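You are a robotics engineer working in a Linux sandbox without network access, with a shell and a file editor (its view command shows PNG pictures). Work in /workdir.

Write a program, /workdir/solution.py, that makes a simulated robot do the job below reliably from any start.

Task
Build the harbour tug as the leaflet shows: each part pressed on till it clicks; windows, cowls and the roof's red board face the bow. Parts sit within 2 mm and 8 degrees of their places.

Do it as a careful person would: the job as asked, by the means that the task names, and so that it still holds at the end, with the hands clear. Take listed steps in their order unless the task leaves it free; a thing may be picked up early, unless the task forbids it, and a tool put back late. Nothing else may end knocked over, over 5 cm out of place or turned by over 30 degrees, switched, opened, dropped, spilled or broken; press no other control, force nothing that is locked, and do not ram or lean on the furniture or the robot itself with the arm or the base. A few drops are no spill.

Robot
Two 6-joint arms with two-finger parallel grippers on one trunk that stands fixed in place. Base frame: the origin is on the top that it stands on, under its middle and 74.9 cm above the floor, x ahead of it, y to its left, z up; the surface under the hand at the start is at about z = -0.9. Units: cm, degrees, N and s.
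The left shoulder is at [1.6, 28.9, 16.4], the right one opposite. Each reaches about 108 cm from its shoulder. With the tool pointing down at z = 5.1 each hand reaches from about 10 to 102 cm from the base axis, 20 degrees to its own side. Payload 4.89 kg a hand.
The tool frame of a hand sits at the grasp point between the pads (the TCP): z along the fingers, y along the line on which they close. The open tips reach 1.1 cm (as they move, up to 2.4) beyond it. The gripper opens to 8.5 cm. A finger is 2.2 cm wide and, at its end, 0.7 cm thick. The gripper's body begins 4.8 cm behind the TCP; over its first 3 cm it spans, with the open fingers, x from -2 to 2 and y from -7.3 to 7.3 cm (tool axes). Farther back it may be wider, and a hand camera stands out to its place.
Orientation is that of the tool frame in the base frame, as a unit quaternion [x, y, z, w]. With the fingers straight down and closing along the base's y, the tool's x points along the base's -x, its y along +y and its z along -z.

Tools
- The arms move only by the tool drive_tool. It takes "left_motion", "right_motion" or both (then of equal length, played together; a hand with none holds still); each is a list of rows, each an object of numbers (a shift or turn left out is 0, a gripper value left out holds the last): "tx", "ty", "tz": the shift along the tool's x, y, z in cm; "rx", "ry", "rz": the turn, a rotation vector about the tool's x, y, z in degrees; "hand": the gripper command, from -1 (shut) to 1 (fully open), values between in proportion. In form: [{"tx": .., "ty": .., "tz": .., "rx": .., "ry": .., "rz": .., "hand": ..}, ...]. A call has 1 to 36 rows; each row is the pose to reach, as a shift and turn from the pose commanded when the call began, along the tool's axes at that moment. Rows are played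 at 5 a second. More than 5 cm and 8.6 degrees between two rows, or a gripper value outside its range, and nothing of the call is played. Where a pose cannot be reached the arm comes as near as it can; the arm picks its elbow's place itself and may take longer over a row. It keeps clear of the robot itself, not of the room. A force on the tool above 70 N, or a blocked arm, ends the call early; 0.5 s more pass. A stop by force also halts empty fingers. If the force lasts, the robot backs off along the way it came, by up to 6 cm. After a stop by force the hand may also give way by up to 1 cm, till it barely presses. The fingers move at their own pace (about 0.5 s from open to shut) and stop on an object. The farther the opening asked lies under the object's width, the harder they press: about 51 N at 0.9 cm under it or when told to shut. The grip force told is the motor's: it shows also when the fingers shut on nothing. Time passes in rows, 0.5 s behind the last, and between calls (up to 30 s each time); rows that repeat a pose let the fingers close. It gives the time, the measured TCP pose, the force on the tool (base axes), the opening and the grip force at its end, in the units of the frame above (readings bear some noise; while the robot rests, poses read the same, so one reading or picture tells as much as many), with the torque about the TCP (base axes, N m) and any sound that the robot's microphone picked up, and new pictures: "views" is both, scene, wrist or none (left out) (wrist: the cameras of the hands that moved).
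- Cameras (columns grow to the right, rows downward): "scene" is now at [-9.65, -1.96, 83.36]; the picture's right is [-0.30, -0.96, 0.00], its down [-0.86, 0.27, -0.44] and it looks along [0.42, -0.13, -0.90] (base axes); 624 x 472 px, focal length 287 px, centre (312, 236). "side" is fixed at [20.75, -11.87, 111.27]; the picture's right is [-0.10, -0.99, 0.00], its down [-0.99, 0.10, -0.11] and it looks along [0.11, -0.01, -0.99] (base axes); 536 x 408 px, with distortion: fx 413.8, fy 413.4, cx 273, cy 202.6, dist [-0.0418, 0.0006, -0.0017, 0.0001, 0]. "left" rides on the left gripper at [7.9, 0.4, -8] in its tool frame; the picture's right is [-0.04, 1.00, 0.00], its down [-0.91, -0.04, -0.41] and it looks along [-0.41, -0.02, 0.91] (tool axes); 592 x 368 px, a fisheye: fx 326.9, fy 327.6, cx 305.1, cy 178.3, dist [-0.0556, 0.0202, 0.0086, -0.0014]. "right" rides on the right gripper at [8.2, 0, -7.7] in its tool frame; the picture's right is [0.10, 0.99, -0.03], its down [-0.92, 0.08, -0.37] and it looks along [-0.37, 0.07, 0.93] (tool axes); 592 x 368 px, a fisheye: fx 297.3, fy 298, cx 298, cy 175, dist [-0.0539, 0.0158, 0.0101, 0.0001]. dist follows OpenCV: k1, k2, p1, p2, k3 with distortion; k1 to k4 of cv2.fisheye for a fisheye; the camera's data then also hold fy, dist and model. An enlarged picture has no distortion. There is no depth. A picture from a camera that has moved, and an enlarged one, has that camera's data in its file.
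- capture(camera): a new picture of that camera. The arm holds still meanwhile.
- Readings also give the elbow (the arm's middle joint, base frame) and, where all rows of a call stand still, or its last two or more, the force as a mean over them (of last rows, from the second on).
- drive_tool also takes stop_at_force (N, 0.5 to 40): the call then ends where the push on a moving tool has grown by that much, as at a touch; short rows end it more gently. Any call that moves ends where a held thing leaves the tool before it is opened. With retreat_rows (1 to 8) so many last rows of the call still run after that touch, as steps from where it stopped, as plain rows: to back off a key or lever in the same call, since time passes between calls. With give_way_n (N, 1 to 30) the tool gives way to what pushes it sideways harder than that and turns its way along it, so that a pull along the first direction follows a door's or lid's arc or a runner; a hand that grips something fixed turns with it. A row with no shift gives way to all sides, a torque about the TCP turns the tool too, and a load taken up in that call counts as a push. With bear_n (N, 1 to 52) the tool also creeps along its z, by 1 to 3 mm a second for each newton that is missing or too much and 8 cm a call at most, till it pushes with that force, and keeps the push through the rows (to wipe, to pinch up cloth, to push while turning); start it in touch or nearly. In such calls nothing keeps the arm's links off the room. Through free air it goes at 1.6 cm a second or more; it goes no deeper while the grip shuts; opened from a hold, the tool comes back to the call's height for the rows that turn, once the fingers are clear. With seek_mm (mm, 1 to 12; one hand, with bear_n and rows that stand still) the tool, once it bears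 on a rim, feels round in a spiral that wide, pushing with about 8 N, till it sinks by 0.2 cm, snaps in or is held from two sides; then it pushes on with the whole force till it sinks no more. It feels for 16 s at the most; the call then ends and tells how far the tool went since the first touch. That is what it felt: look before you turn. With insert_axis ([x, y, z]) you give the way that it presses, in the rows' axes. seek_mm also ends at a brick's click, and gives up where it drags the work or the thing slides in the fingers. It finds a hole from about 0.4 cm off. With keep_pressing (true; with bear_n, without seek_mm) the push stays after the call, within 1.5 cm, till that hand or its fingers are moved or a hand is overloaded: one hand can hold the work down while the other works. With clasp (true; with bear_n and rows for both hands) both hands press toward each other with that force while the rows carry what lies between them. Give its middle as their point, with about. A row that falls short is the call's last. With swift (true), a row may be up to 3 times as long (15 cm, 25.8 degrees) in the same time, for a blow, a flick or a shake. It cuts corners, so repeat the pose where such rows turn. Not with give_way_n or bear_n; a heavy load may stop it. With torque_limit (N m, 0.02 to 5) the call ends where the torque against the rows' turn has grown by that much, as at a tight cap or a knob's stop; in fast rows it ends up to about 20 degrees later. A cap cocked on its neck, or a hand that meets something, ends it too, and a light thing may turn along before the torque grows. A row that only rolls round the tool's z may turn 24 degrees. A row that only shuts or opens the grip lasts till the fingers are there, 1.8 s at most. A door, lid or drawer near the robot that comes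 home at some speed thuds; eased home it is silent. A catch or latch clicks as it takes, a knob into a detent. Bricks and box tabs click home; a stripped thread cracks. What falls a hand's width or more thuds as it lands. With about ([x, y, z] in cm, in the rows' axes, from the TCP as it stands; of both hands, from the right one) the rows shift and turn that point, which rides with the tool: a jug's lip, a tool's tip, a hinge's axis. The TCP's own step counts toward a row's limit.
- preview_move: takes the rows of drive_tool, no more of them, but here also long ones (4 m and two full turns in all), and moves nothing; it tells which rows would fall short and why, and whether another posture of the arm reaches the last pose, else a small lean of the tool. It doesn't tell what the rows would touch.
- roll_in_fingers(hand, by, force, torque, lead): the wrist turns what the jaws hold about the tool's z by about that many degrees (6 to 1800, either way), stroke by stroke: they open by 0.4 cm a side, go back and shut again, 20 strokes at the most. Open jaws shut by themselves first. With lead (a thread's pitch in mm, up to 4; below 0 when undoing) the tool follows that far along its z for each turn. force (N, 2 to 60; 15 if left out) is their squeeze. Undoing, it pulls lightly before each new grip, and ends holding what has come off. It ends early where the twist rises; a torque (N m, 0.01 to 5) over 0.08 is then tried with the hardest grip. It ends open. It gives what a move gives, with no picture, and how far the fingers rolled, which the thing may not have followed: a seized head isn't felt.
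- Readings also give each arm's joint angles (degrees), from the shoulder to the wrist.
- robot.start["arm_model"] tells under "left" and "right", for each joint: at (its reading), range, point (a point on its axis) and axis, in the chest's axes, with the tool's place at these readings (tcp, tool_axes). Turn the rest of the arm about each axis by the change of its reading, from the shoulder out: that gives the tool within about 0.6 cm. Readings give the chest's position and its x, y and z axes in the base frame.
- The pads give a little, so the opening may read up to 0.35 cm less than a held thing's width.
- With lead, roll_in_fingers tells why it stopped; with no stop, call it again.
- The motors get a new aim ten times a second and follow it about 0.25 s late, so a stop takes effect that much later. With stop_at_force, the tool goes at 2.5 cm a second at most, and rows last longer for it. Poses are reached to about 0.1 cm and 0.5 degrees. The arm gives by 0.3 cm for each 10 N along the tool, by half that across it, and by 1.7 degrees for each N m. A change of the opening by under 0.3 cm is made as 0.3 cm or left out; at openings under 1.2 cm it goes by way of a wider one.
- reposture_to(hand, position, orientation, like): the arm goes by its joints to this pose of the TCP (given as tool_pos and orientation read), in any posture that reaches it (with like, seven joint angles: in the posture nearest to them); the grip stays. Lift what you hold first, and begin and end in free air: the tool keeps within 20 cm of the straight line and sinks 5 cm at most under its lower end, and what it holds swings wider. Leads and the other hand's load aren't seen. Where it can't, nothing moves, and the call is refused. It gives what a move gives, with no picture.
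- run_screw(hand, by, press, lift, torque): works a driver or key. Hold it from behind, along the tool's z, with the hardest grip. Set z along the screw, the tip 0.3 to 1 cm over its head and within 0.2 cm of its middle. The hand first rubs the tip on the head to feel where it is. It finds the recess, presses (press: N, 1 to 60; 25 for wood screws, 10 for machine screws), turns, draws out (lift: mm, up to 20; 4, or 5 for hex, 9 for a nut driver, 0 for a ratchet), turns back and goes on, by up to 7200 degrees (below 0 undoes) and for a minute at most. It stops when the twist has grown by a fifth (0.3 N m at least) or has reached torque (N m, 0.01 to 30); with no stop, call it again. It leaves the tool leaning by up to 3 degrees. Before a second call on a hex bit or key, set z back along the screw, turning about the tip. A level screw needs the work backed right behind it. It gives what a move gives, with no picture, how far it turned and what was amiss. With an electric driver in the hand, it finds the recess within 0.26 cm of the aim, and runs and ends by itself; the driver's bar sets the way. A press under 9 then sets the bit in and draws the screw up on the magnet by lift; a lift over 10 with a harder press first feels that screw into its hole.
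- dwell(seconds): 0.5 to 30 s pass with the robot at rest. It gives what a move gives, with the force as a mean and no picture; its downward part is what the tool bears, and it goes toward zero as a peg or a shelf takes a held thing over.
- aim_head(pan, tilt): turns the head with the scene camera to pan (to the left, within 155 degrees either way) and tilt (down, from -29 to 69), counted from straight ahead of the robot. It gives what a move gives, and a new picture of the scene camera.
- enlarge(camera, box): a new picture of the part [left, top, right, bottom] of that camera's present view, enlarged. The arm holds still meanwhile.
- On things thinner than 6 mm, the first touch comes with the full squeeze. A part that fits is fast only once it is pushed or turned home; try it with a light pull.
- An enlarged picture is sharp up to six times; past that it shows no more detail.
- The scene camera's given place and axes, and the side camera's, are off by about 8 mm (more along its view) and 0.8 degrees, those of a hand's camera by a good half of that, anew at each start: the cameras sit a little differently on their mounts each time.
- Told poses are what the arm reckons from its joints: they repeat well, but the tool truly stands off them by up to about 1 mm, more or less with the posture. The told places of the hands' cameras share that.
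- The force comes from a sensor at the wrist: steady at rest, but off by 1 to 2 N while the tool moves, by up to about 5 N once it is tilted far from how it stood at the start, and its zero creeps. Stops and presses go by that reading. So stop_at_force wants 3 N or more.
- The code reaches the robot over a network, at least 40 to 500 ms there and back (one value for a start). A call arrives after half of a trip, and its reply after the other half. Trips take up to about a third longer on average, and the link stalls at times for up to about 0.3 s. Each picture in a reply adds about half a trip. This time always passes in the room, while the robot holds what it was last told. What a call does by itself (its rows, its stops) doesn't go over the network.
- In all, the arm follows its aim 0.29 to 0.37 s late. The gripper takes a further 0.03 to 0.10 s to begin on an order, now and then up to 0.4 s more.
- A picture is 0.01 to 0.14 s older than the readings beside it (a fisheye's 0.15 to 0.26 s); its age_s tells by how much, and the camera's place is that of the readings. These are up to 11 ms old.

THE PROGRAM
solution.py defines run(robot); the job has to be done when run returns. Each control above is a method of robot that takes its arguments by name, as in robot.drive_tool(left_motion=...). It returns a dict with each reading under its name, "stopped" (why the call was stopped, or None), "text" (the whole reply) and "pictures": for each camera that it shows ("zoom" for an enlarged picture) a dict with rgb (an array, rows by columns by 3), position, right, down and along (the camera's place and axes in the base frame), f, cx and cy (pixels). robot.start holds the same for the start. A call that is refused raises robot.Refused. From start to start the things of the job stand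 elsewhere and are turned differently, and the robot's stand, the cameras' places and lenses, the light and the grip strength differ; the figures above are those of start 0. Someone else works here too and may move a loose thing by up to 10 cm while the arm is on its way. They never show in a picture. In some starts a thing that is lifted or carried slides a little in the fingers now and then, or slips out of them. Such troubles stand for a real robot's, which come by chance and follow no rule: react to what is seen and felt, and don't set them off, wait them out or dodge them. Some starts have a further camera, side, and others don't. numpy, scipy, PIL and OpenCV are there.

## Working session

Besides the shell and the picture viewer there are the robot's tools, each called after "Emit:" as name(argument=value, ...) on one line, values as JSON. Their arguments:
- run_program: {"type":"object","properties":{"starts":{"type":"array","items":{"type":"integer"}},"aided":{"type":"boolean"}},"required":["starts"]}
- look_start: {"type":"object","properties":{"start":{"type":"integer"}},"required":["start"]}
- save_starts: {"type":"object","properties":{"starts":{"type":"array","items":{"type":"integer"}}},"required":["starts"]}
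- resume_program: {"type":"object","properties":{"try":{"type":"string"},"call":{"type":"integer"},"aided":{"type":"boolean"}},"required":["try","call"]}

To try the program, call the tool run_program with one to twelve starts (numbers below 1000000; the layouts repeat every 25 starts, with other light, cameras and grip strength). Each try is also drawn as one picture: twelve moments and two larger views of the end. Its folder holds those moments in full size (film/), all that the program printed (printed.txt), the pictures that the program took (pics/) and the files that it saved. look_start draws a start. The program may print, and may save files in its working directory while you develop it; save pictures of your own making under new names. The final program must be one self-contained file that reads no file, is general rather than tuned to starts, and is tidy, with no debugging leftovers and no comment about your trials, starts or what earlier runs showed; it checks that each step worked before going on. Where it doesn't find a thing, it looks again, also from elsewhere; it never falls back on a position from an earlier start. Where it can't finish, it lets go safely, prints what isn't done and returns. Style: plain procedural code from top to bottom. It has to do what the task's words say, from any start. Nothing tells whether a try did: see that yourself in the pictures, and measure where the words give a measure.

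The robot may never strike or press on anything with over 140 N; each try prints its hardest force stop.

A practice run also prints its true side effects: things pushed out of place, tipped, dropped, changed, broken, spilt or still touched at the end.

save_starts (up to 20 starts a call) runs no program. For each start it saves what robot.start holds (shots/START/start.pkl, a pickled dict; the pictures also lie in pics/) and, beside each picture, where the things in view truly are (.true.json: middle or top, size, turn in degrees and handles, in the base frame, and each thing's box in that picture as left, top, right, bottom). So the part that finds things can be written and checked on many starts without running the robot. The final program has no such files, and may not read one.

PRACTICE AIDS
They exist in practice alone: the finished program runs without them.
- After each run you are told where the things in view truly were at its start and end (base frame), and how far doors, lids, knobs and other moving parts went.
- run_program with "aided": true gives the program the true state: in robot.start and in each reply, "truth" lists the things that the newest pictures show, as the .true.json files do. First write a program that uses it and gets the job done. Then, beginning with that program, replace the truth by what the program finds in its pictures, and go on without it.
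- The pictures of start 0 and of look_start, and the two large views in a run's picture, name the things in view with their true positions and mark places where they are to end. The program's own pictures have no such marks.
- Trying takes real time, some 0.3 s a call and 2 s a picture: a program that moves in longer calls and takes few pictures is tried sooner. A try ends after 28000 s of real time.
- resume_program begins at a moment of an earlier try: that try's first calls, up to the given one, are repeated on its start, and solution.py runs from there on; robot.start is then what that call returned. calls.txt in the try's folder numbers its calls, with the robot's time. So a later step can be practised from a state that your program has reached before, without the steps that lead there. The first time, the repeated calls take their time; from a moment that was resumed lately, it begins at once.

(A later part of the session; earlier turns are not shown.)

```bash
cd /workdir && cat src/c_kit.py src/f_arm.py src/g_room.py
```

```text
def round_socket(r):
    return turned('hole', [(r, -.012), (r, .05)])


def square_socket(hx, hy):
    return block('hole', hx, hy, -.012, .05)


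def side_light(colour):
    return turned(colour, [(.66, 0), (.66, 1.83)]) + turned('brass', [(.69, 1.83), (.69, 1.98), (.19, 2.33)])


PEG, CHAMFER = .59, .125
DECK_HEIGHT, BOARD_HEIGHT = 4.1, .9
HULL_PEGS = (pair(round_peg(.34, -16.33, 1.86, 0)) + round_peg(.34, 15.81, 0, 0)
             + square_peg(.98, 1.96, -12.41, 0, 0) + square_peg(.88, 1.76, -8, 0, 0)
             + pair(square_peg(.88, .35, -2.33, 4.41, 0)) + square_peg(6.37, 2.06, 2.08, 0, 0)
             + square_peg(.54, 1.28, 12.27, 0, 0))
PLINTH = block('brown', 20.3, 7.62, -DECK_HEIGHT, -2.93, .09) + block('water', 19.76, 7.05, -2.93, -2.58, .09)
RAIL = np.array([(-18.28, 0), (-18, 1.67), (-17, 3.32), (-16, 4.18), (-15, 4.69), (-13.5, 5.11), (-12, 5.34),
                 (-8, 5.57), (0, 5.67), (4, 5.57), (7, 5.34), (10, 4.83), (12, 4.28), (14, 3.5), (16, 2.44),
                 (17.5, 1.31), (18.25, .55), (18.38, 0)])
RAIL_HEIGHT, RAIL_WIDTH = .61, .34

# Per kind of part: its solids, the marks that are painted on them, and in how many ways it fits its
# peg (0 for a round part).
KIT = {
    'bollard': (turned('black', [(.66, 0), (.66, 1.77)]) + turned('black', [(.78, 1.77), (.78, 2.1), (.48, 2.25)]),
                round_socket(.38), 0),
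    'life raft': (block('slate', 1.26, .73, 0, .86) + turned('white', [(.71, -1.36), (.71, 1.36)], 'x', (0, 0, 1.55)),
                  pair(turned('red', [(.73, .61), (.73, .77)], 'x', (0, 0, 1.55)), (-1, 1, 1))
                  + square_socket(.93, .42), 2),
    'windlass': (block('red', .98, 1.7, 0, .92) + cheeks('red', [(.92, .92), (.66, 2.2), (.35, 2.42)], 1.32, 1.7)
                 + turned('black', [(.54, -1.32), (.54, 1.32)], 'y', (0, 0, 1.71)),
                 square_socket(.59, 1.32), 2),
    'hatch': (block('slate', 1.55, 2.53, 0, 1.27) + square_peg(.39, 1.27, 0, 0, 1.27),
              pair(block('black', .11, 2.37, 1, 1.31, 1.27), (-1, 1, 1)) + square_socket(1.04, 2.02), 2),
    'winch': (block('green', 1.36, 2.24, 0, .95) + cheeks('green', [(1.28, .95), (1, 2.73), (.63, 3.02)], 1.86, 2.24)
              + turned('rope', [(.8, -1.86), (.8, 1.86)], 'y', (0, 0, 1.98)),
              square_socket(.94, 1.82), 2),
    'lifeboat': (block('brown', .65, 1.66, 0, .84)
                 + mirrored('orange', [(0, 2.95, 2.07), (.74, 2.05, 2.07), (1.07, .77, 2.07), (0, .7, 2.24),
                                       (0, 2, 2.2), (0, 2.81, 1.35), (.65, 1.96, 1.23), (.95, .65, 1.2), (0, 1.7, .8)]),
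                 square_socket(.44, 1.33), 2),
    'deckhouse': (block('white', 7.34, 2.73, 0, 2.74) + pair(block('white', 1.26, 1.1, 2.36, 2.74, 4.31, 3.79))
                  + square_peg(1.57, 1.57, 4.51, 0, 2.74) + round_peg(.88, -1.18, 0, 2.74)
                  + pair(square_peg(.35, .35, -5.69, 1.76, 2.74)) + pair(round_peg(.34, 4.31, 4.02, 2.74)),
                  pair(block('brown', .5, .02, .02, 2.17, .34, 2.73)) + square_socket(6.43, 2.12), 1),
    'cowl': (block('white', .62, .62, 0, 1.35) + turned('white', [(.47, 1.35), (.47, 2.7)])
             + turned('white', [(.25, -.6), (.56, -.31), (.63, .2), (.72, .58)], 'x', (0, 0, 3.04)),
             turned('red', [(.63, .55), (.63, .63)], 'x', (0, 0, 3.04)) + square_socket(.41, .41), 1),
    'red light': (side_light('red'), round_socket(.39), 0),
    'green light': (side_light('lime'), round_socket(.39), 0),
    'wheelhouse': (block('teak', 2.14, 2.14, 0, 2.74) + square_peg(1.57, 1.57, 0, 0, 2.74),
                   pair(block('glass', .5, .02, 1.21, 2.27, 1.37, 2.14) + block('glass', .5, .02, 1.21, 2.27, 0, 2.14)
                        + block('glass', .02, .5, 1.21, 2.27, 2.14, 1.24))
                   + block('glass', .02, .5, 1.21, 2.27, 2.14) + square_socket(1.63, 1.63), 1),
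    'smokestack': (turned('yellow', [(1.46, 0), (1.46, 3.91)]) + round_peg(.78, 0, 0, 3.91),
                   turned('red', [(1.48, 2.55), (1.48, 3.32)]) + round_socket(.95), 0),
    'roof': (block('white', 2.54, 2.54, 0, 1.08) + square_peg(.34, .34, -1.47, 0, 1.08) + round_peg(.34, 1.47, 0, 1.08),
             block('red', .24, 2.25, .03, 1.1, 2.32) + square_socket(1.63, 1.63), 1),
    'crown': (turned('black', [(1.57, 0), (1.57, 1.26)]), turned('black', [(1.09, 1), (1.09, 1.28)]) + round_socket(.85), 0),
    'beacon': (turned('slate', [(.7, 0), (.7, 1.27)]) + turned('amber', [(.61, 1.27), (.6, 1.87), (.38, 2.25)]),
               round_socket(.41), 0),
    'mast': (block('yellow', .62, .62, 0, 1.53) + turned('yellow', [(.35, 1.53), (.18, 7.61)], sides=12)
             + turned('yellow', [(.3, 2), (.3, 3.6)], sides=12)
             + turned('brass', [(.24, 7.61), (.24, 8.05), (.17, 8.13)], sides=12)
             + turned('yellow', [(.12, -1.76), (.12, 1.76)], 'y', (0, 0, 5.66), 12),
             square_socket(.41, .41), 2),
}

# The leaflet's steps: each part, what it stands on, and its place there.
LEAFLET = [
    [('bollard', 'hull', (-16.33, 1.86, 0)), ('bollard', 'hull', (-16.33, -1.86, 0)), ('bollard', 'hull', (15.81, 0, 0))],
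    [('life raft', 'hull', (-2.33, 4.41, 0)), ('life raft', 'hull', (-2.33, -4.41, 0))],
    [('windlass', 'hull', (12.27, 0, 0)), ('hatch', 'hull', (-12.41, 0, 0))],
    [('winch', 'hull', (-8, 0, 0)), ('lifeboat', 'hatch', (0, 0, 1.27))],
    [('deckhouse', 'hull', (2.08, 0, 0))],
    [('cowl', 'deckhouse', (-5.69, 1.76, 2.74)), ('cowl', 'deckhouse', (-5.69, -1.76, 2.74))],
    [('red light', 'deckhouse', (4.31, 4.02, 2.74)), ('green light', 'deckhouse', (4.31, -4.02, 2.74))],
    [('wheelhouse', 'deckhouse', (4.51, 0, 2.74)), ('smokestack', 'deckhouse', (-1.18, 0, 2.74))],
    [('roof', 'wheelhouse', (0, 0, 2.74)), ('crown', 'smokestack', (0, 0, 3.91))],
    [('mast', 'roof', (-1.47, 0, 1.08)), ('beacon', 'roof', (1.47, 0, 1.08))],
]


# ---------------------------------------------------------------- models

# ---------------------------------------------------------------- the arms and what is in their way
# A box is a pose whose three axes are stretched to its half sizes.

SIDE = {'left': 1, 'right': -1}
OTHER = {'left': 'right', 'right': 'left'}
DOWN = pose(np.diag([-1., 1, -1]), np.zeros(3))
BASE_X, BASE_Y, SHOULDER_Z = 6., 42., 16.4
UPPER_ARM, FOREARM, WRIST_ASIDE, WRIST_AHEAD, HAND = 42.5, 39.2, 13.4, 10., 24.2
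JOINT_RANGE = np.array([(-120, 120), (-85, 105), (14, 160), (-60, 265), (12, 166), (-171, 171)])
EMPTY, FULL_OPENING, PAD_HALF, PAD_LENGTH = .15, 8.53, 1.1, 3.75


def chain(link, start, end, count, radius):
    return [(link, *point, radius) for point in np.linspace(start, end, count)]


# Balls that cover the left arm: link, middle in the link's frame, radius.
BALLS = np.array(chain(0, (0, 0, -13), (0, 0, -13), 1, 8.2) + chain(0, (0, 0, -8), (0, 0, 2), 3, 6.4)
                 + chain(0, (0, -6, 0), (0, -15.5, 0), 3, 6.6) + chain(1, (0, -13.8, 6), (0, -13.8, 37), 7, 5.3)
                 + chain(2, (0, -15.5, 0), (0, -.7, 0), 4, 6.6) + chain(2, (0, -.7, 6), (0, -.7, 34), 7, 4.4)
                 + chain(3, (0, 1.5, 0), (0, -9, 0), 4, 4.5) + chain(3, (-2.5, -13.4, 0), (6, -13.4, 0), 3, 4.5)
                 + chain(4, (0, 0, -26.5), (0, 0, -13), 5, 4.3))
MOVING_BALLS, LOWER_BALLS, WRIST_BALLS = range(7, len(BALLS)), slice(0, 18), slice(29, None)


def link_frames(hand, q):
    """Frames of turret, upper arm, forearm, wrist and tool for joint angles (... x 6)."""
    m, q = SIDE[hand], np.moveaxis(np.asarray(q, float), -1, 0)
    turret = shift((BASE_X, m * BASE_Y, SHOULDER_Z)) @ turn(Z, -m * q[0])
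    upper = turret @ turn(Y, q[1])
    fore = upper @ shift(UPPER_ARM * Z) @ turn(Y, q[2])
    wrist = fore @ shift(FOREARM * Z) @ turn(Y, -q[3])
    tool = (wrist @ shift((WRIST_AHEAD, -m * WRIST_ASIDE, 0)) @ turn(X, m * (q[4] - 90)) @ turn(Z, m * q[5])
            @ DOWN @ shift(HAND * Z))
    return np.stack([turret, upper, fore, wrist, tool], -3)


def tool_at(hand, q):
    return link_frames(hand, q)[..., 4, :, :]


def joints_for(hand, T):
    """Joint angles, elbow up, for tool poses; NaN where a pose is out of reach."""
    m = SIDE[hand]
    x, y, z = np.moveaxis(spot(T, -HAND * Z) - (BASE_X, m * BASE_Y, SHOULDER_Z), -1, 0)
    out = np.sqrt(np.maximum(x * x + y * y - WRIST_ASIDE ** 2, 0))
    heading = np.degrees(np.arctan2(y, x) + np.arctan2(m * WRIST_ASIDE, out))
    R = turn(Z, -heading) @ T @ DOWN
    pitch, roll = np.arctan2(R[..., 0, 2], R[..., 2, 2]), np.arctan2(R[..., 1, 0], R[..., 1, 1])
    lean = -np.arcsin(np.clip(R[..., 1, 2], -1, 1))
    u, v = out - WRIST_AHEAD * np.cos(pitch), z + WRIST_AHEAD * np.sin(pitch)
    elbow = np.arccos(np.clip((u * u + v * v - UPPER_ARM ** 2 - FOREARM ** 2) / (2 * UPPER_ARM * FOREARM), -1, 1))
    shoulder = np.arctan2(u, v) - np.arctan2(FOREARM * np.sin(elbow), UPPER_ARM + FOREARM * np.cos(elbow))
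    q = np.stack([-m * heading, *np.degrees([shoulder, elbow, shoulder + elbow - pitch, np.pi / 2 + m * lean, m * roll])], -1)
    fine = ((q >= JOINT_RANGE[:, 0]) & (q <= JOINT_RANGE[:, 1])).all(-1) & (out > 12)
    return np.where(fine[..., None], q, np.nan)


def ball_middles(hand, frames):
    links = frames[..., BALLS[:, 0].astype(int), :3, :]
    return np.einsum('...bij,bj->...bi', links, np.c_[BALLS[:, 1:4] * (1, SIDE[hand], 1), np.ones(len(BALLS))])


def box(low, high):
    low, high = np.asarray(low, float), np.asarray(high, float)
    return pose(np.eye(3) * np.abs(high - low)[..., None] / 2, (low + high) / 2)


def bar(start, end, side, half_side, half_other):
    """A box between two points."""
    along = np.subtract(end, start) / 2
    return pose(np.c_[along, side * half_side, unit(np.cross(along, side)) * half_other], start + along)


def grown(boxes, margin):
    out = boxes.copy()
    out[..., :3, :3] *= 1 + margin / norm(boxes[..., :3, :3], axis=-2, keepdims=True)
    return out


def tip_reach(opening):
    """How far the finger tips lie beyond the grasp point."""
    return np.sqrt(5.75 ** 2 - (opening / 2 - .57) ** 2) - 3.3


def finger_boxes(narrow, wide):
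    """The room that the fingers take up between two openings."""
    a, b, near, far = narrow / 2, wide / 2, tip_reach(wide), tip_reach(narrow)
    finger = np.array([box((-PAD_HALF, a, near - PAD_LENGTH), (PAD_HALF, b + .78, far)),
                       box((-.8, a + .7, near - PAD_LENGTH), (.8, b + 1.35, far - .6)),
                       bar((0, b + .9, near - 1.25), (0, b + 2.7, near - 4.6), X, 1.1, .55),
                       box((-1.5, a + .05, near - 6), (1.5, b + 2.9, far - 3.6)),
                       bar((0, b + 2.2, near - 5), (0, 6.2, -8), X, 2, 1.1)])
    return np.concatenate([finger, turn(Z, 180) @ finger])


PALM = np.array([box((-2.2, -4, -10), (2.2, 4, -4.6)), box((-2.2, -7.5, -9.7), (2.2, 7.5, -6.5)),
                 box((-6, -3.2, -12.5), (3.9, 3.2, -7.4)), box((3.5, -2.1, -12.5), (10.4, 2.3, -7))])


def hand_boxes(narrow, wide):
    return np.concatenate([finger_boxes(narrow, wide), PALM])


def point_gaps(points, boxes):
    """Distances from points (... x 3) to each of the boxes."""
    half = norm(boxes[:, :3, :3], axis=1)
    axes = boxes[:, :3, :3] / half[:, None]
    local = points @ axes.transpose(1, 0, 2).reshape(3, -1) - np.einsum('bi,bij->bj', boxes[:, :3, 3], axes).ravel()
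    return norm(np.maximum(np.abs(local.reshape(points.shape[:-1] + half.shape)) - half, 0), axis=-1)


def near_boxes(points, radius, boxes):
    low, high = points.min(0) - radius, points.max(0) + radius
    span = np.abs(boxes[:, :3, :3]).sum(2)
    return boxes[((boxes[:, :3, 3] + span > low) & (boxes[:, :3, 3] - span < high)).all(1)]


def box_gaps(T, boxes, fixed, far):
    """For each of the poses T, the gap (up to far) between boxes that ride on it and fixed boxes."""
    gaps = np.full(len(T), float(far))
    for own in boxes:
        live = np.flatnonzero(gaps > -1)
        if not len(live):
            break
        moved, radius = T[live] @ own, norm(own[:3, :3]) + far
        near = near_boxes(moved[:, :3, 3], radius, fixed)
        i, j = np.nonzero(point_gaps(moved[:, :3, 3], near) < radius)
        a, b = moved[i, :3, :3].swapaxes(1, 2), near[j, :3, :3].swapaxes(1, 2)
        axes = unit(np.concatenate([a, b, np.cross(a[:, :, None], b[:, None]).reshape(-1, 9, 3)], 1))
        spans = np.abs(axes @ np.concatenate([a, b, (moved[i] - near[j])[:, None, :3, 3]], 1).swapaxes(1, 2))
        apart = np.where(norm(axes, axis=2) > .5, spans[..., 6] - spans[..., :6].sum(2), -np.inf)
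        np.minimum.at(gaps, live[i], apart.max(1))
    return gaps


def ball_gaps(middles, fixed, far):
    """For each posture, the gap (up to far) between the arm's balls and fixed boxes."""
    gaps = np.full(len(middles), float(far))
    for b in MOVING_BALLS:
        near = near_boxes(middles[:, b], BALLS[b, 4] + far + 1, fixed)
        gaps = np.minimum(gaps, point_gaps(middles[:, b], near).min(1, initial=99) - BALLS[b, 4] - 1)
    return gaps


def self_gaps(hand, frames, load, far):
    """Gaps of an arm to itself, to the trunk and to the other arm, beyond the room that the robot keeps there anyway."""
    resting = link_frames(OTHER[hand], world.rest[OTHER[hand]])
    middles, others, radii = ball_middles(hand, frames), ball_middles(OTHER[hand], resting), BALLS[:, 4]
    boxes = np.concatenate([grown(TRUNK, -1.5), resting[4] @ grown(hand_boxes(0, FULL_OPENING), 3)])
    gaps = np.minimum(box_gaps(frames[:, 4], load, boxes, far), ball_gaps(middles, boxes, far))
    for b in MOVING_BALLS:
        gaps = np.minimum(gaps, (cdist(middles[:, b], others) - radii).min(1) - radii[b] - 3)
    apart = norm(middles[:, WRIST_BALLS, None] - middles[:, None, LOWER_BALLS], axis=3) - radii[LOWER_BALLS]
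    gaps = np.minimum(gaps, (apart.min(2) - radii[WRIST_BALLS]).min(1) - 2.3)
    balls = np.concatenate([middles[:, :25], np.broadcast_to(others, middles.shape)], 1)
    local = (balls - frames[:, 4, None, :3, 3]) @ frames[:, 4, :3, :3]
    reach = np.r_[radii[:25], radii] + 1.7
    i, j = np.nonzero(norm(local + 4 * Z, axis=2) < reach + 16 + far)
    np.minimum.at(gaps, i, point_gaps(local[i, j], load).min(1) - reach[j])
    return gaps


def hull_solids():
    """The hull without its pegs: plinth, body and rail."""
    line = np.c_[RAIL, np.zeros(len(RAIL))]
    out = np.cross(Z, unit(np.gradient(line, axis=0))) * RAIL_WIDTH / 2
    out[[0, -1]] = -X * RAIL_WIDTH / 2, X * RAIL_WIDTH / 2
    posts = np.stack([line + side * out + height * Z for side in (1, -1) for height in (0, RAIL_HEIGHT)], 1)
    rail = pair([('white', posts[k:k + 2].reshape(-1, 3)) for k in range(len(line) - 1)])
    outline = np.vstack([line, line * (1, -1, 1)])
    body = [('black', np.vstack([outline - .05 * Z, outline * .9 - 2.6 * Z])), ('deck', np.vstack([outline, outline - .1 * Z]))]
    return PLINTH + body + rail


def hull_boxes():
    line = np.c_[RAIL, np.full(len(RAIL), (RAIL_HEIGHT - 2.6) / 2)]
    sides = [bar(a * mirror, b * mirror, Z, (RAIL_HEIGHT + 2.6) / 2, RAIL_WIDTH / 2 + .03)
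             for a, b in zip(line, line[1:]) for mirror in ((1, 1, 1), (1, -1, 1))]
    deck = [box((a[0], -(a[1] + b[1]) / 2, -2.6), (b[0], (a[1] + b[1]) / 2, 0)) for a, b in zip(line, line[1:])]
    rest = [box(points.min(0), points.max(0)) for _, points in PLINTH + HULL_PEGS]
    return pose(np.eye(3) * world.scale, np.zeros(3)) @ np.array(sides + deck + rest)


TRUNK = np.array([box((-6.5, -6.5, -2), (6.5, 6.5, 16)), box((-14, -4, 16), (4, 4, 90))])
PLATES = np.array([box((BASE_X - 10, m * BASE_Y - 10, -1.5), (BASE_X + 10, m * BASE_Y + 10, 0)) for m in (1, -1)])


def bench_boxes(slack):
    """Table, walls, shelf and its brackets, seen from the hull's place on the bench; slack is the doubt about it."""
    brackets = [bar((44, y, 50), (20, y, 68), Y, 2 + slack, 1.5) for y in (46, -50)]
    return np.array([box((-60, -90, -20), (60, 120, -DECK_HEIGHT * world.scale - BOARD_HEIGHT)),
                     box((43.5, -90, -20), (60, 120, 120)), box((-60, -90, -20), (60, slack - 61, 120)),
                     box((13.5, -90, 64.5), (60, 120, 120))] + brackets)


def leaflet_boxes(left, right):
    """The leaflet and its stand, from the ends of its lower edge."""
    side = unit(left - right)
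    back, middle, half = np.cross(side, Z), (left + right) / 2, norm(left - right) / 2 + .5
    return np.array([bar(middle + (1 + behind) * back, middle + 17 * back + 26 * Z, side, half, 1.2) for behind in (0, 5, 10)])


def part_boxes(kind):
    bounds = world.kit[kind].bounds[:len(KIT[kind][0])]
    return box(bounds[:, 0], bounds[:, 1])


def obstacles(without=None):
    """Boxes round all that the arms have to keep clear of."""
    loose = [grown(part.pose @ part_boxes(part.kind), .1) for part in world.loose if part is not without]
    built = [world.hull @ seat.pose @ part_boxes(seat.kind) for seat in world.seats if seat.filled]
    return np.concatenate([*world.room.values(), world.hull @ world.hull_boxes, *loose, *built])


def clearance(hand, q, load, fixed, far=2.5):
    """How far arm, hand and load stay from everything, for each set of joint angles."""
    gaps = np.full(len(q), -9.)
    k = np.flatnonzero(np.isfinite(q[:, 0]))
    if len(k):
        frames = link_frames(hand, q[k])
        gaps[k] = box_gaps(frames[:, 4], load, fixed, far)
        frames, k = frames[gaps[k] > -1], k[gaps[k] > -1]
    if len(k):
        own = 3 * (self_gaps(hand, frames, load, far / 3) + world.daring)
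        gaps[k] = np.min([gaps[k], ball_gaps(ball_middles(hand, frames), fixed, far), own], axis=0)
    return gaps
```

```bash
cd /workdir && cat src/h_move.py src/i_look.py
```

```text
# ---------------------------------------------------------------- moving

class Trouble(Exception):
    """A step did not go as planned."""


class NoWay(Trouble):
    """The arm cannot get there, and has not moved."""


class Fast(Trouble):
    """A part does not come off its peg with a light pull."""


class GiveUp(Exception):
    """The job cannot be finished."""


def tool(hand):
    return pose(Rotation.from_quat(world.reading[hand + '_orientation']).as_matrix(), world.reading[hand + '_tool_pos'])


def joints(hand):
    return np.delete(world.reading[hand + '_joint angles'], 2)


def opening(hand):
    return float(np.clip(world.reading[hand + '_width'], 0, FULL_OPENING))


def force(hand):
    return np.array(world.reading[hand + '_force'])


def load_boxes(hand, width=None):
    """The hand, on its way to an opening, with what it holds."""
    boxes = hand_boxes(*sorted((opening(hand), opening(hand) if width is None else width)))
    if world.held and world.held.hand == hand:
        boxes = np.concatenate([boxes, world.held.pose @ part_boxes(world.held.kind)])
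    return boxes


def rows_for(start, path):
    steps = inv(start) @ path
    return [dict(zip(('tx', 'ty', 'tz', 'rx', 'ry', 'rz'), row)) for row in np.c_[steps[:, :3, 3], rotation_vector(steps)].tolist()]


def drive(hand, path, width=None, **options):
    """Plays tool poses, one a row, and tells whether all of them were played."""
    start, path = tool(hand), np.array(path)
    while len(path):
        turns = np.maximum.accumulate(norm(rotation_vector(inv(start) @ path), axis=1))
        rows = rows_for(start, path[turns < 150][:36])
        if width is not None:
            rows[0]['hand'] = float(np.clip(2 * width / FULL_OPENING - 1, -1, 1))
        world.reading = world.robot.drive_tool(**{hand + '_motion': rows}, **options)
        heard = ' '.join(line for line in world.reading['text'].splitlines() if line.startswith('heard'))
        world.clicks += heard.count('snap') + heard.count('click') - heard.count('pop')
        if world.held and opening(world.held.hand) < EMPTY:
            world.dropped, world.held = world.held, None
            raise Trouble(f'the {world.dropped.kind} slipped out of the fingers')
        if world.reading['stopped']:
            return False
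        start, path = path[len(rows) - 1], path[len(rows):]
    return True


def line(A, B, step):
    """Poses along the straight way from A to B."""
    vector, way = rotation_vector(inv(A) @ B), B[:3, 3] - A[:3, 3]
    share = np.linspace(0, 1, int(max(norm(way) / step, norm(vector) / 6)) + 2)[1:]
    return shift(share[:, None] * way) @ A @ turn(unit(vector), share * norm(vector))


def slide(hand, goal, step=1., **options):
    """Moves straight to a pose and lets the arm settle there."""
    return drive(hand, [*line(tool(hand), goal, step), goal], **options)


def is_at(hand, goal, tolerance):
    return norm(tool(hand)[:3, 3] - goal[:3, 3]) < tolerance and norm(rotation_vector(inv(goal) @ tool(hand))) < 3


def leg(hand, a, b):
    """Joint angles along the way from a to b, with the tool about a cm from one to the next."""
    T = tool_at(hand, np.linspace(a, b, 9))
    length = norm(np.diff(T[:, :3, 3], axis=0), axis=1).sum() + np.abs(b - a).max() / 5
    return np.linspace(a, b, int(length / 1.3) + 3)


def find_routes(hand, goal, load, fixed):
    """Yields chains of postures between which the arm can go straight in its joints.

    The plain ones come first; then trees are grown from both ends till they meet. The farther from the ends, the more room is kept.
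    """
    ends = np.array([joints(hand), goal])
    end_gaps = clearance(hand, ends, load, fixed)
    if end_gaps[1] < -.2:
        return
    T = tool_at(hand, ends)

    def is_free(q, room):
        U = tool_at(hand, q)
        away = cdist(U[:, :3, 3], T[:, :3, 3])
        needed = np.minimum((np.minimum(.6 * end_gaps, end_gaps) - .1 + .06 * room * away).min(1), room)
        return (clearance(hand, q, load, fixed) >= needed) & ((norm(joints_for(hand, U) - q, axis=1) < 1) | (away[:, 0] < 2))

    def is_open(route, room):
        q = np.vstack([leg(hand, a, b) for a, b in zip(route, route[1:])])
        return is_free(q[::5], room).all() and is_free(q, room).all()

    lifted = [joints_for(hand, shift(height * Z) @ T) for height in (3, 6, 10, 15)]
    for between in [[]] + [[lifted[i][0], lifted[j][1]] for i, j in sorted(product(range(4), repeat=2), key=sum)]:
        route = [ends[0]] + [q for q in between if np.isfinite(q[0])] + [ends[1]]
        if is_open(route, 2):
            yield route
            break
    trees = [[[ends[0]]], [[ends[1]]]]
    for step, room in enumerate(np.linspace(2, .6, 300)):
        tree, mates = trees[step % 2], trees[1 - step % 2]
        aims = ends[0] + RANDOM.random((5, 6)) * (ends[1] - ends[0]) + RANDOM.normal(0, 9 + step / 8, (5, 6))
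        aim = aims[np.abs(tool_at(hand, aims)[:, 2, 3] - T[:, 2, 3].max() - 3).argmin()]
        branch = min(tree, key=lambda branch: norm(branch[-1] - aim))
        q = leg(hand, branch[-1], aim)
        count = is_free(q, room).cumprod().sum()
        if count > 2:
            tree.append(branch + [q[count * 3 // 4]])
            mate = min(mates, key=lambda branch: norm(branch[-1] - tree[-1][-1]))
            if is_open([tree[-1][-1], mate[-1]], room):
                route = (tree[-1] + mate[::-1])[::(-1) ** step]
                for k in range(len(route) - 2, 0, -1):
                    if is_open([route[k - 1], route[k + 1]], room):
                        del route[k]
                yield route


def choose_route(hand, goal, load, fixed):
    """A route to a posture. Where it passes near the robot's own body, the robot is asked whether it can follow it."""
    for route in islice(find_routes(hand, goal, load, fixed), 4):
        frames = link_frames(hand, np.vstack([leg(hand, a, b) for a, b in zip(route, route[1:])]))
        rows = rows_for(tool(hand), frames[np.linspace(1, len(frames) - 1, 20).astype(int), 4])
        if self_gaps(hand, frames, load, 3).min() > 2.5 or 'short' not in world.robot.preview_move(**{hand + '_motion': rows})['text']:
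            return route
    raise NoWay('the arm has no free way')


def travel(hand, goal, width=None):
    """Takes the arm through free air to a posture, slowing down at corners and near things."""
    load, fixed, path = load_boxes(hand, width), obstacles(), []
    if width is not None and clearance(hand, joints(hand)[None], load, fixed)[0] < .3:
        travel(hand, goal)
        drive(hand, [tool(hand)], width)
        return
    route = choose_route(hand, goal, load, fixed)
    for a, b in zip(route, route[1:]):
        q = leg(hand, a, b)
        T = tool_at(hand, q)
        steps = inv(T[:-1]) @ T[1:]
        rows = np.maximum(norm(steps[:, :3, 3], axis=1) / 4.2, norm(rotation_vector(steps), axis=1) / 7.5)
        from_end = np.minimum(rows.cumsum(), rows[::-1].cumsum()[::-1])
        pace = np.minimum(.3 + .5 * from_end, .3 + .3 * clearance(hand, q[1:], load, fixed)).clip(.3, 1)
        rows = np.r_[0, (rows / pace).cumsum()]
        share = np.interp(np.linspace(0, rows[-1], int(rows[-1]) + 2)[1:], rows, np.linspace(0, 1, len(q)))
        path += list(tool_at(hand, a + share[:, None] * (b - a)))
    if not (drive(hand, path + path[-1:], width) and is_at(hand, path[-1], 1)):
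        raise Trouble('the arm was stopped on its way')


def use(hand):
    """Sends the other arm to its resting place."""
    other = OTHER[hand]
    if np.abs(joints(other) - world.rest[other]).max() > 2:
        travel(other, world.rest[other])


def draw_back():
    """Brings both hands from wherever they are to just ahead of their own shoulders."""
    for hand in SIDE:
        x, y, _ = tool(hand)[:3, 3]
        slide(hand, shift(min(36 - x, 0) * X) @ tool(hand), 3)
    for hand in SIDE:
        slide(hand, shift((35, SIDE[hand] * 30, 30)) @ DOWN, 3)
        world.rest[hand] = joints(hand)


def park(hand, shun=None):
    """Moves an arm to a resting place well clear of the air above a point; if none is given, above its half of the bench."""
    m = SIDE[hand]
    use(hand)
    places = np.array(list(product(range(18, 46, 3), range(20, 56, 2), (32, 44, 56)))) * (1, m, 1)
    q = joints_for(hand, shift(places) @ DOWN)
    free = clearance(hand, q, hand_boxes(0, FULL_OPENING), obstacles(), 4) > 3
    if free.any():
        ground = [(25, 0, 0), (45, m * 28, 0)] if shun is None else [shun]
        air = np.vstack([point + np.outer(range(0, 40, 5), (0, -.3 * m, 1)) for point in ground])
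        middles = ball_middles(hand, link_frames(hand, q[free]))[:, 4:]
        gaps = np.c_[norm(middles[:, :, None] - air, axis=3).min(2) - BALLS[4:, 4], cdist(places[free] + (3, 0, 5), air).min(1) - 10]
        goal = q[free][(np.log(np.exp(-gaps / 4).sum(1)) + .02 * places[free, 2]).argmin()]
        travel(hand, goal)
        world.rest[hand] = goal


# ---------------------------------------------------------------- looking

GAZE = turn(Y, -15)


def camera_pose(picture):
    axes = Rotation.from_matrix(np.c_[picture['right'], picture['down'], picture['along']]).as_matrix()
    return pose(axes, picture['position'])


def photograph(hand, target, radius):
    """An enlarged picture, by the hand's camera, of a ball round the target."""
    lens = world.robot.start['pictures'][hand]
    local = spot(inv(tool(hand) @ world.mount[hand] @ world.mount_error[hand]), target)
    size = np.array(lens['rgb'].shape[1::-1])
    half = np.clip(lens['f'] * np.arctan(radius / norm(local)), 20, size.min() / 2)
    middle = (lens['cx'], lens['cy']) + lens['f'] * np.radians(angle(local, Z)) * unit(local[:2])
    middle = np.clip(middle, half, size - half)
    picture = world.robot.enlarge(camera=hand, box=np.r_[middle - half, middle + half].round().tolist())['pictures']['zoom']
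    told = camera_pose(picture)
    return Record(rgb=picture['rgb'], f=picture['f'], centre=np.array([picture['cx'], picture['cy']]) - .5, told=told,
                  pose=told @ world.mount_error[hand], blurs={}, hand=hand, tool=told @ inv(world.mount[hand]), opening=opening(hand),
                  joints={h: joints(h) for h in SIDE})


def is_in_sight(hand, q, eye, target, radius, fixed):
    """Whether neither the room nor the arms stand between a camera and its target."""
    ray = target + np.linspace(radius / 2, norm(eye - target) - 8, 30)[:, None] * unit(eye - target)
    balls = [ball_middles(h, link_frames(h, angles)) for h, angles in ((hand, q), (OTHER[hand], world.rest[OTHER[hand]]))]
    fixed = np.concatenate([TRUNK, fixed])
    fixed = fixed[point_gaps(target, fixed) > radius / 2 - 3]
    return point_gaps(ray, fixed).min() > .4 and all((cdist(ray, b) > BALLS[:, 4] + 1).all() for b in balls)


def look(hand, target, radius, distance=22., tilt=0., unlike=(), twist=0.):
    """Takes the hand's camera to where it sees the target, and takes a picture.

    It keeps near the given distance and tilt from straight above. It looks from another side than the
    views in unlike did and, as far as twist asks, is turned differently from them.
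    """
    use(hand)
    grid = np.array(list(product(range(0, 360, 30), (1, 13, 25, 37, 49), range(0, 360, 30), (.8, 1, 1.25, 1.6))), float)
    bearing, lean, roll, stretch = grid.T
    eyes = shift(target) @ turn(Z, bearing) @ turn(Y, lean) @ turn(Z, roll) @ shift(distance * stretch[:, None] * Z) @ DOWN
    q = joints_for(hand, eyes @ inv(shift(world.mount[hand][:3, 3]) @ GAZE))
    cost = np.abs(lean - tilt) / 20 + 4 * np.abs(stretch - 1) + np.abs(q - joints(hand)).max(1) / 120 + np.abs(q[:, 4] - 90) / 100
    for view in unlike:
        cost += 3 * np.maximum(1 - angle(eyes[:, :3, 3] - target, view.pose[:3, 3] - target) / 45, 0)
        cost += twist * np.maximum(1 - angle(eyes[:, :3, 1], view.tool[:3, 1]) / 70, 0)
    order = np.argsort(cost)[:np.isfinite(cost).sum()]
    fixed, failures = obstacles(), 0
    width = None if world.held else FULL_OPENING
    for first in range(0, len(order), 80):
        batch = order[first:first + 80]
        for k in batch[clearance(hand, q[batch], load_boxes(hand, width), fixed) > 2]:
            if failures < 4 and is_in_sight(hand, q[k], eyes[k, :3, 3], target, radius, fixed):
                try:
                    travel(hand, q[k], width)
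                    return photograph(hand, target, radius)
                except NoWay:
                    failures += 1
    return None


def nearer_hand(point):
    return 'left' if point[1] > 0 else 'right'


def ground_map(view, low, high, height, density):
    """The picture as laid on a level plane, with x along the columns, and which of it the picture covers."""
    x, y = np.meshgrid(*(np.arange(a, b, 1 / density) for a, b in zip(low, high)))
    at = pixels(view, np.stack([x, y, 0 * x + height], -1))
    smooth = cv2.GaussianBlur(view.rgb, (0, 0), max(.35 * view.f / (view.pose[2, 3] - height) / density, .3))
    return sample(smooth, at).astype(np.float32), ((at > 0) & (at < np.array(view.rgb.shape[1::-1]) - 1)).all(-1)


# ---------------------------------------------------------------- the hull, and the cameras' true places

def model_boat():
    """Models of the boat as far as it is built: all of it, its body, and the pegs and parts that stand on the body."""
    fittings = HULL_PEGS + [(colour, points + seat.pose[:3, 3] / world.scale) for seat in world.seats if seat.filled
                            for colour, points in KIT[seat.kind][0] + KIT[seat.kind][1] if colour != 'hole']
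    world.hull_model = build_model(hull_solids() + fittings, world.scale, .3)
    world.body_model = build_model(hull_solids(), world.scale, 5)
    world.peg_model = build_model(fittings, world.scale)
    world.hull_boxes = hull_boxes()


def hand_cover(view):
    """What hides things from a hand's camera: the fingers, and the part between them."""
    faces = inv(finger_boxes(view.opening, view.opening))[:, :3]
    planes = np.concatenate([faces, -faces], 1).reshape(-1, 4) - (0, 0, 0, 1)
    cover = [(Record(planes=planes, first_plane=np.arange(0, len(planes), 6)), view.tool)]
    if world.held and world.held.hand == view.hand:
        cover.append((world.kit[world.held.kind], view.tool @ world.held.pose))
    return cover


def spot_hull(view, height):
    """The hull's rough pose, from where the bright line of its rail shows best."""
    low, density, half = np.array([0, -50]), 3, 63
    image, seen = ground_map(view, low, (65, 50), height + RAIL_HEIGHT, density)
    ridges = cv2.morphologyEx(np.log(image.min(2) + 10), cv2.MORPH_TOPHAT, np.ones((5, 5))) * seen
    ridges = np.pad(cv2.GaussianBlur(np.minimum(ridges, .7), (0, 0), .8), half)
    outline = np.c_[np.vstack([RAIL, RAIL[::-1] * (1, -1)]), np.zeros(2 * len(RAIL))]
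    best = (-np.inf, None)
    for yaw, size in product(np.arange(0, 360, 3.), (.92, .96, 1, 1.04)):
        drawing = np.zeros((2 * half + 1, 2 * half + 1), np.float32)
        corners = carry(turn(Z, yaw), outline)[:, :2] * size * density + half
        cv2.polylines(drawing, [(corners * 16).astype(np.int32)], True, 1, shift=4)
        match = cv2.matchTemplate(ridges, (drawing - cv2.GaussianBlur(drawing, (0, 0), 2.5)) / drawing.sum(), cv2.TM_CCORR)
        _, merit, _, place = cv2.minMaxLoc(match)
        if merit > best[0]:
            eye, seen_at = view.pose[:3, 3], np.r_[low + np.divide(place, density), height]
            best = merit, shift(eye + (seen_at - eye) * world.scale / size) @ turn(Z, yaw)
    return best[1]


def find_hull(hand):
    """The hull's rough pose, as seen from high above."""
    views = []
    for tilt, y in ((13, 0), (25, 8), (25, -8), (37, 0)):
        view = look(hand, np.array([32., y, 4]), 28, 42, tilt, views)
        if view:
            views.append(view)
            T, support = fit_edges(world.hull_model, spot_hull(view, world.hull[2, 3]), [view],
                                   (.5, .5, 1, .003, .003, .03), (1.2, .7, .4))
            if support > .55:
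                return T
    raise Trouble('the hull is not to be seen')


def fit_pegs(view, doubt):
    """The hull's pose as one picture shows it, and the support for it."""
    fits, cover = [], hand_cover(view)
    for reaches in ((), (doubt, .3), (2 * doubt, doubt, .4)):
        T, _ = fit_edges(world.hull_model, world.hull, [view], (doubt, doubt, doubt, .005, .005, .03 * doubt), reaches, cover)
        fits.append(fit_edges(world.peg_model, T, [view], (.1, .1, .2, .005, .005, .005), (.25, .12), cover + [(world.body_model, T)]))
    return max(fits, key=lambda fit: fit[1])


def match_pegs(view, doubt):
    """Points on the pegs' edges, each with the line in the picture on which it is seen."""
    view.pose = view.told @ world.mount_error[view.hand]
    T, support = fit_pegs(view, doubt)
    if support < .5:
        return None
    edges = trace(world.peg_model, T, view, .12, [(world.body_model, T)])
    place, merit = nearest_edges(edges.strength, np.zeros(len(edges.at)), 2)
    return Record(view=view, points=world.peg_model.edge[edges.index] / world.scale, across=edges.across,
                  at=edges.at + edges.across * (place * edges.pitch)[:, None], weight=np.sqrt(150 * merit / merit.sum()))


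def adjust(matches, touches, guess):
    """Solves for the hull's pose, the kit's scale and the errors of both cameras' mounts.

    Each arm, and each of its postures, is allowed a small shift of its own.
    """
    hands, origin = list(SIDE), np.zeros(3)
    slack = np.r_[3, 3, 3, .001, .001, .05, .04, np.tile([.5, .5, 1, .01, .01, .01, .04, .04, .04], 2),
                  np.full(3 * len(matches), .025)]

    def unpack(x):
        x = x * slack
        arms = dict(zip(hands, x[7:25].reshape(2, 9)))
        return nudge(x[:6], guess[:3, 3]) @ guess, .98 + x[6], arms, x[25:].reshape(-1, 3)

    def misfit(x):
        hull, scale, arms, postures = unpack(x)
        errors = [x]
        for match, posture in zip(matches, postures):
            arm = arms[match.view.hand]
            camera = shift(arm[6:] + posture) @ match.view.told @ nudge(arm[:6], origin)
            off = ((to_pixels(match.view, carry(inv(camera) @ hull, match.points * scale)) - match.at) * match.across).sum(1)
            errors.append(off * match.weight)
        errors.append([(height + arms[hand][8] - hull[2, 3] - PEG * scale) / .025 for hand, height in touches.items()])
        return np.concatenate(errors)

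    world.hull, world.scale, arms, _ = unpack(least_squares(misfit, np.zeros(len(slack)), method='lm').x)
    world.mount_error = {hand: nudge(arms[hand][:6], origin) for hand in hands}
    model_boat()


def touch_deck(hand):
    """The height of the largest peg's top, as the shut fingers feel it."""
    top = spot(world.hull, np.array([2, 0, PEG]) * world.scale)
    above = shift(top + (tip_reach(0) + 2) * Z) @ DOWN
    travel(hand, joints_for(hand, above), 0)
    if slide(hand, shift(-4 * Z) @ above, .12, stop_at_force=4):
        raise Trouble('the deck is not where it seemed to be')
    drive(hand, [tool(hand)] * 5, bear_n=3)
    height = tool(hand)[2, 3] - tip_reach(0)
    slide(hand, shift(2 * Z) @ above)
    return height


def calibrate():
    """Measures the hull from several sides with each hand's camera, and by touch."""
    guess = levelled(world.hull, shift(world.hull[:3, 3]))
    matches, touches = [], {}
    for hand in SIDE:
        views, found = [], 0
        for x, distance, tilt in 2 * [(-7, 28, 13), (8, 24, 13), (-11, 21, 37), (9, 21, 37), (-6, 18, 25), (-10, 24, 37)]:
            view = look(hand, spot(world.hull, x * X), .32 * distance, distance, tilt, views[-4:], twist=3)
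            match = view and match_pegs(view, .9 if found < 3 else .4)
            views += [view] if view else []
            if match:
                matches.append(match)
                found += 1
                if found == 4:
                    touches[hand] = touch_deck(hand)
                adjust(matches, touches, guess)
            if found == 6:
                break
        if found < 4:
            raise Trouble('the pegs on the deck are not to be seen')
        world.grey[hand] = peg_grey(views)
    adjust([match for match in (match_pegs(old.view, .3) for old in matches) if match], touches, guess)


def track_hull(hand):
    """Measures anew where the hull stands."""
    known = world.hull
    for _ in range(3):
        views = [view for view in (look(hand, spot(world.hull, x * X), 9, 27, 13) for x in (-8, 8)) if view]
        if views:
            T = levelled(max((fit_pegs(view, .9) for view in views), key=lambda fit: fit[1])[0], known)
            T, support = fit_edges(world.peg_model, T, views, (.2, .2, .02, 1e-4, 1e-4, .01), (.3, .15), [(world.body_model, T)])
            if support > .5:
                world.hull = levelled(T, known)
                return
        world.hull = levelled(find_hull(hand), known)
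    raise Trouble('the hull cannot be measured')
```

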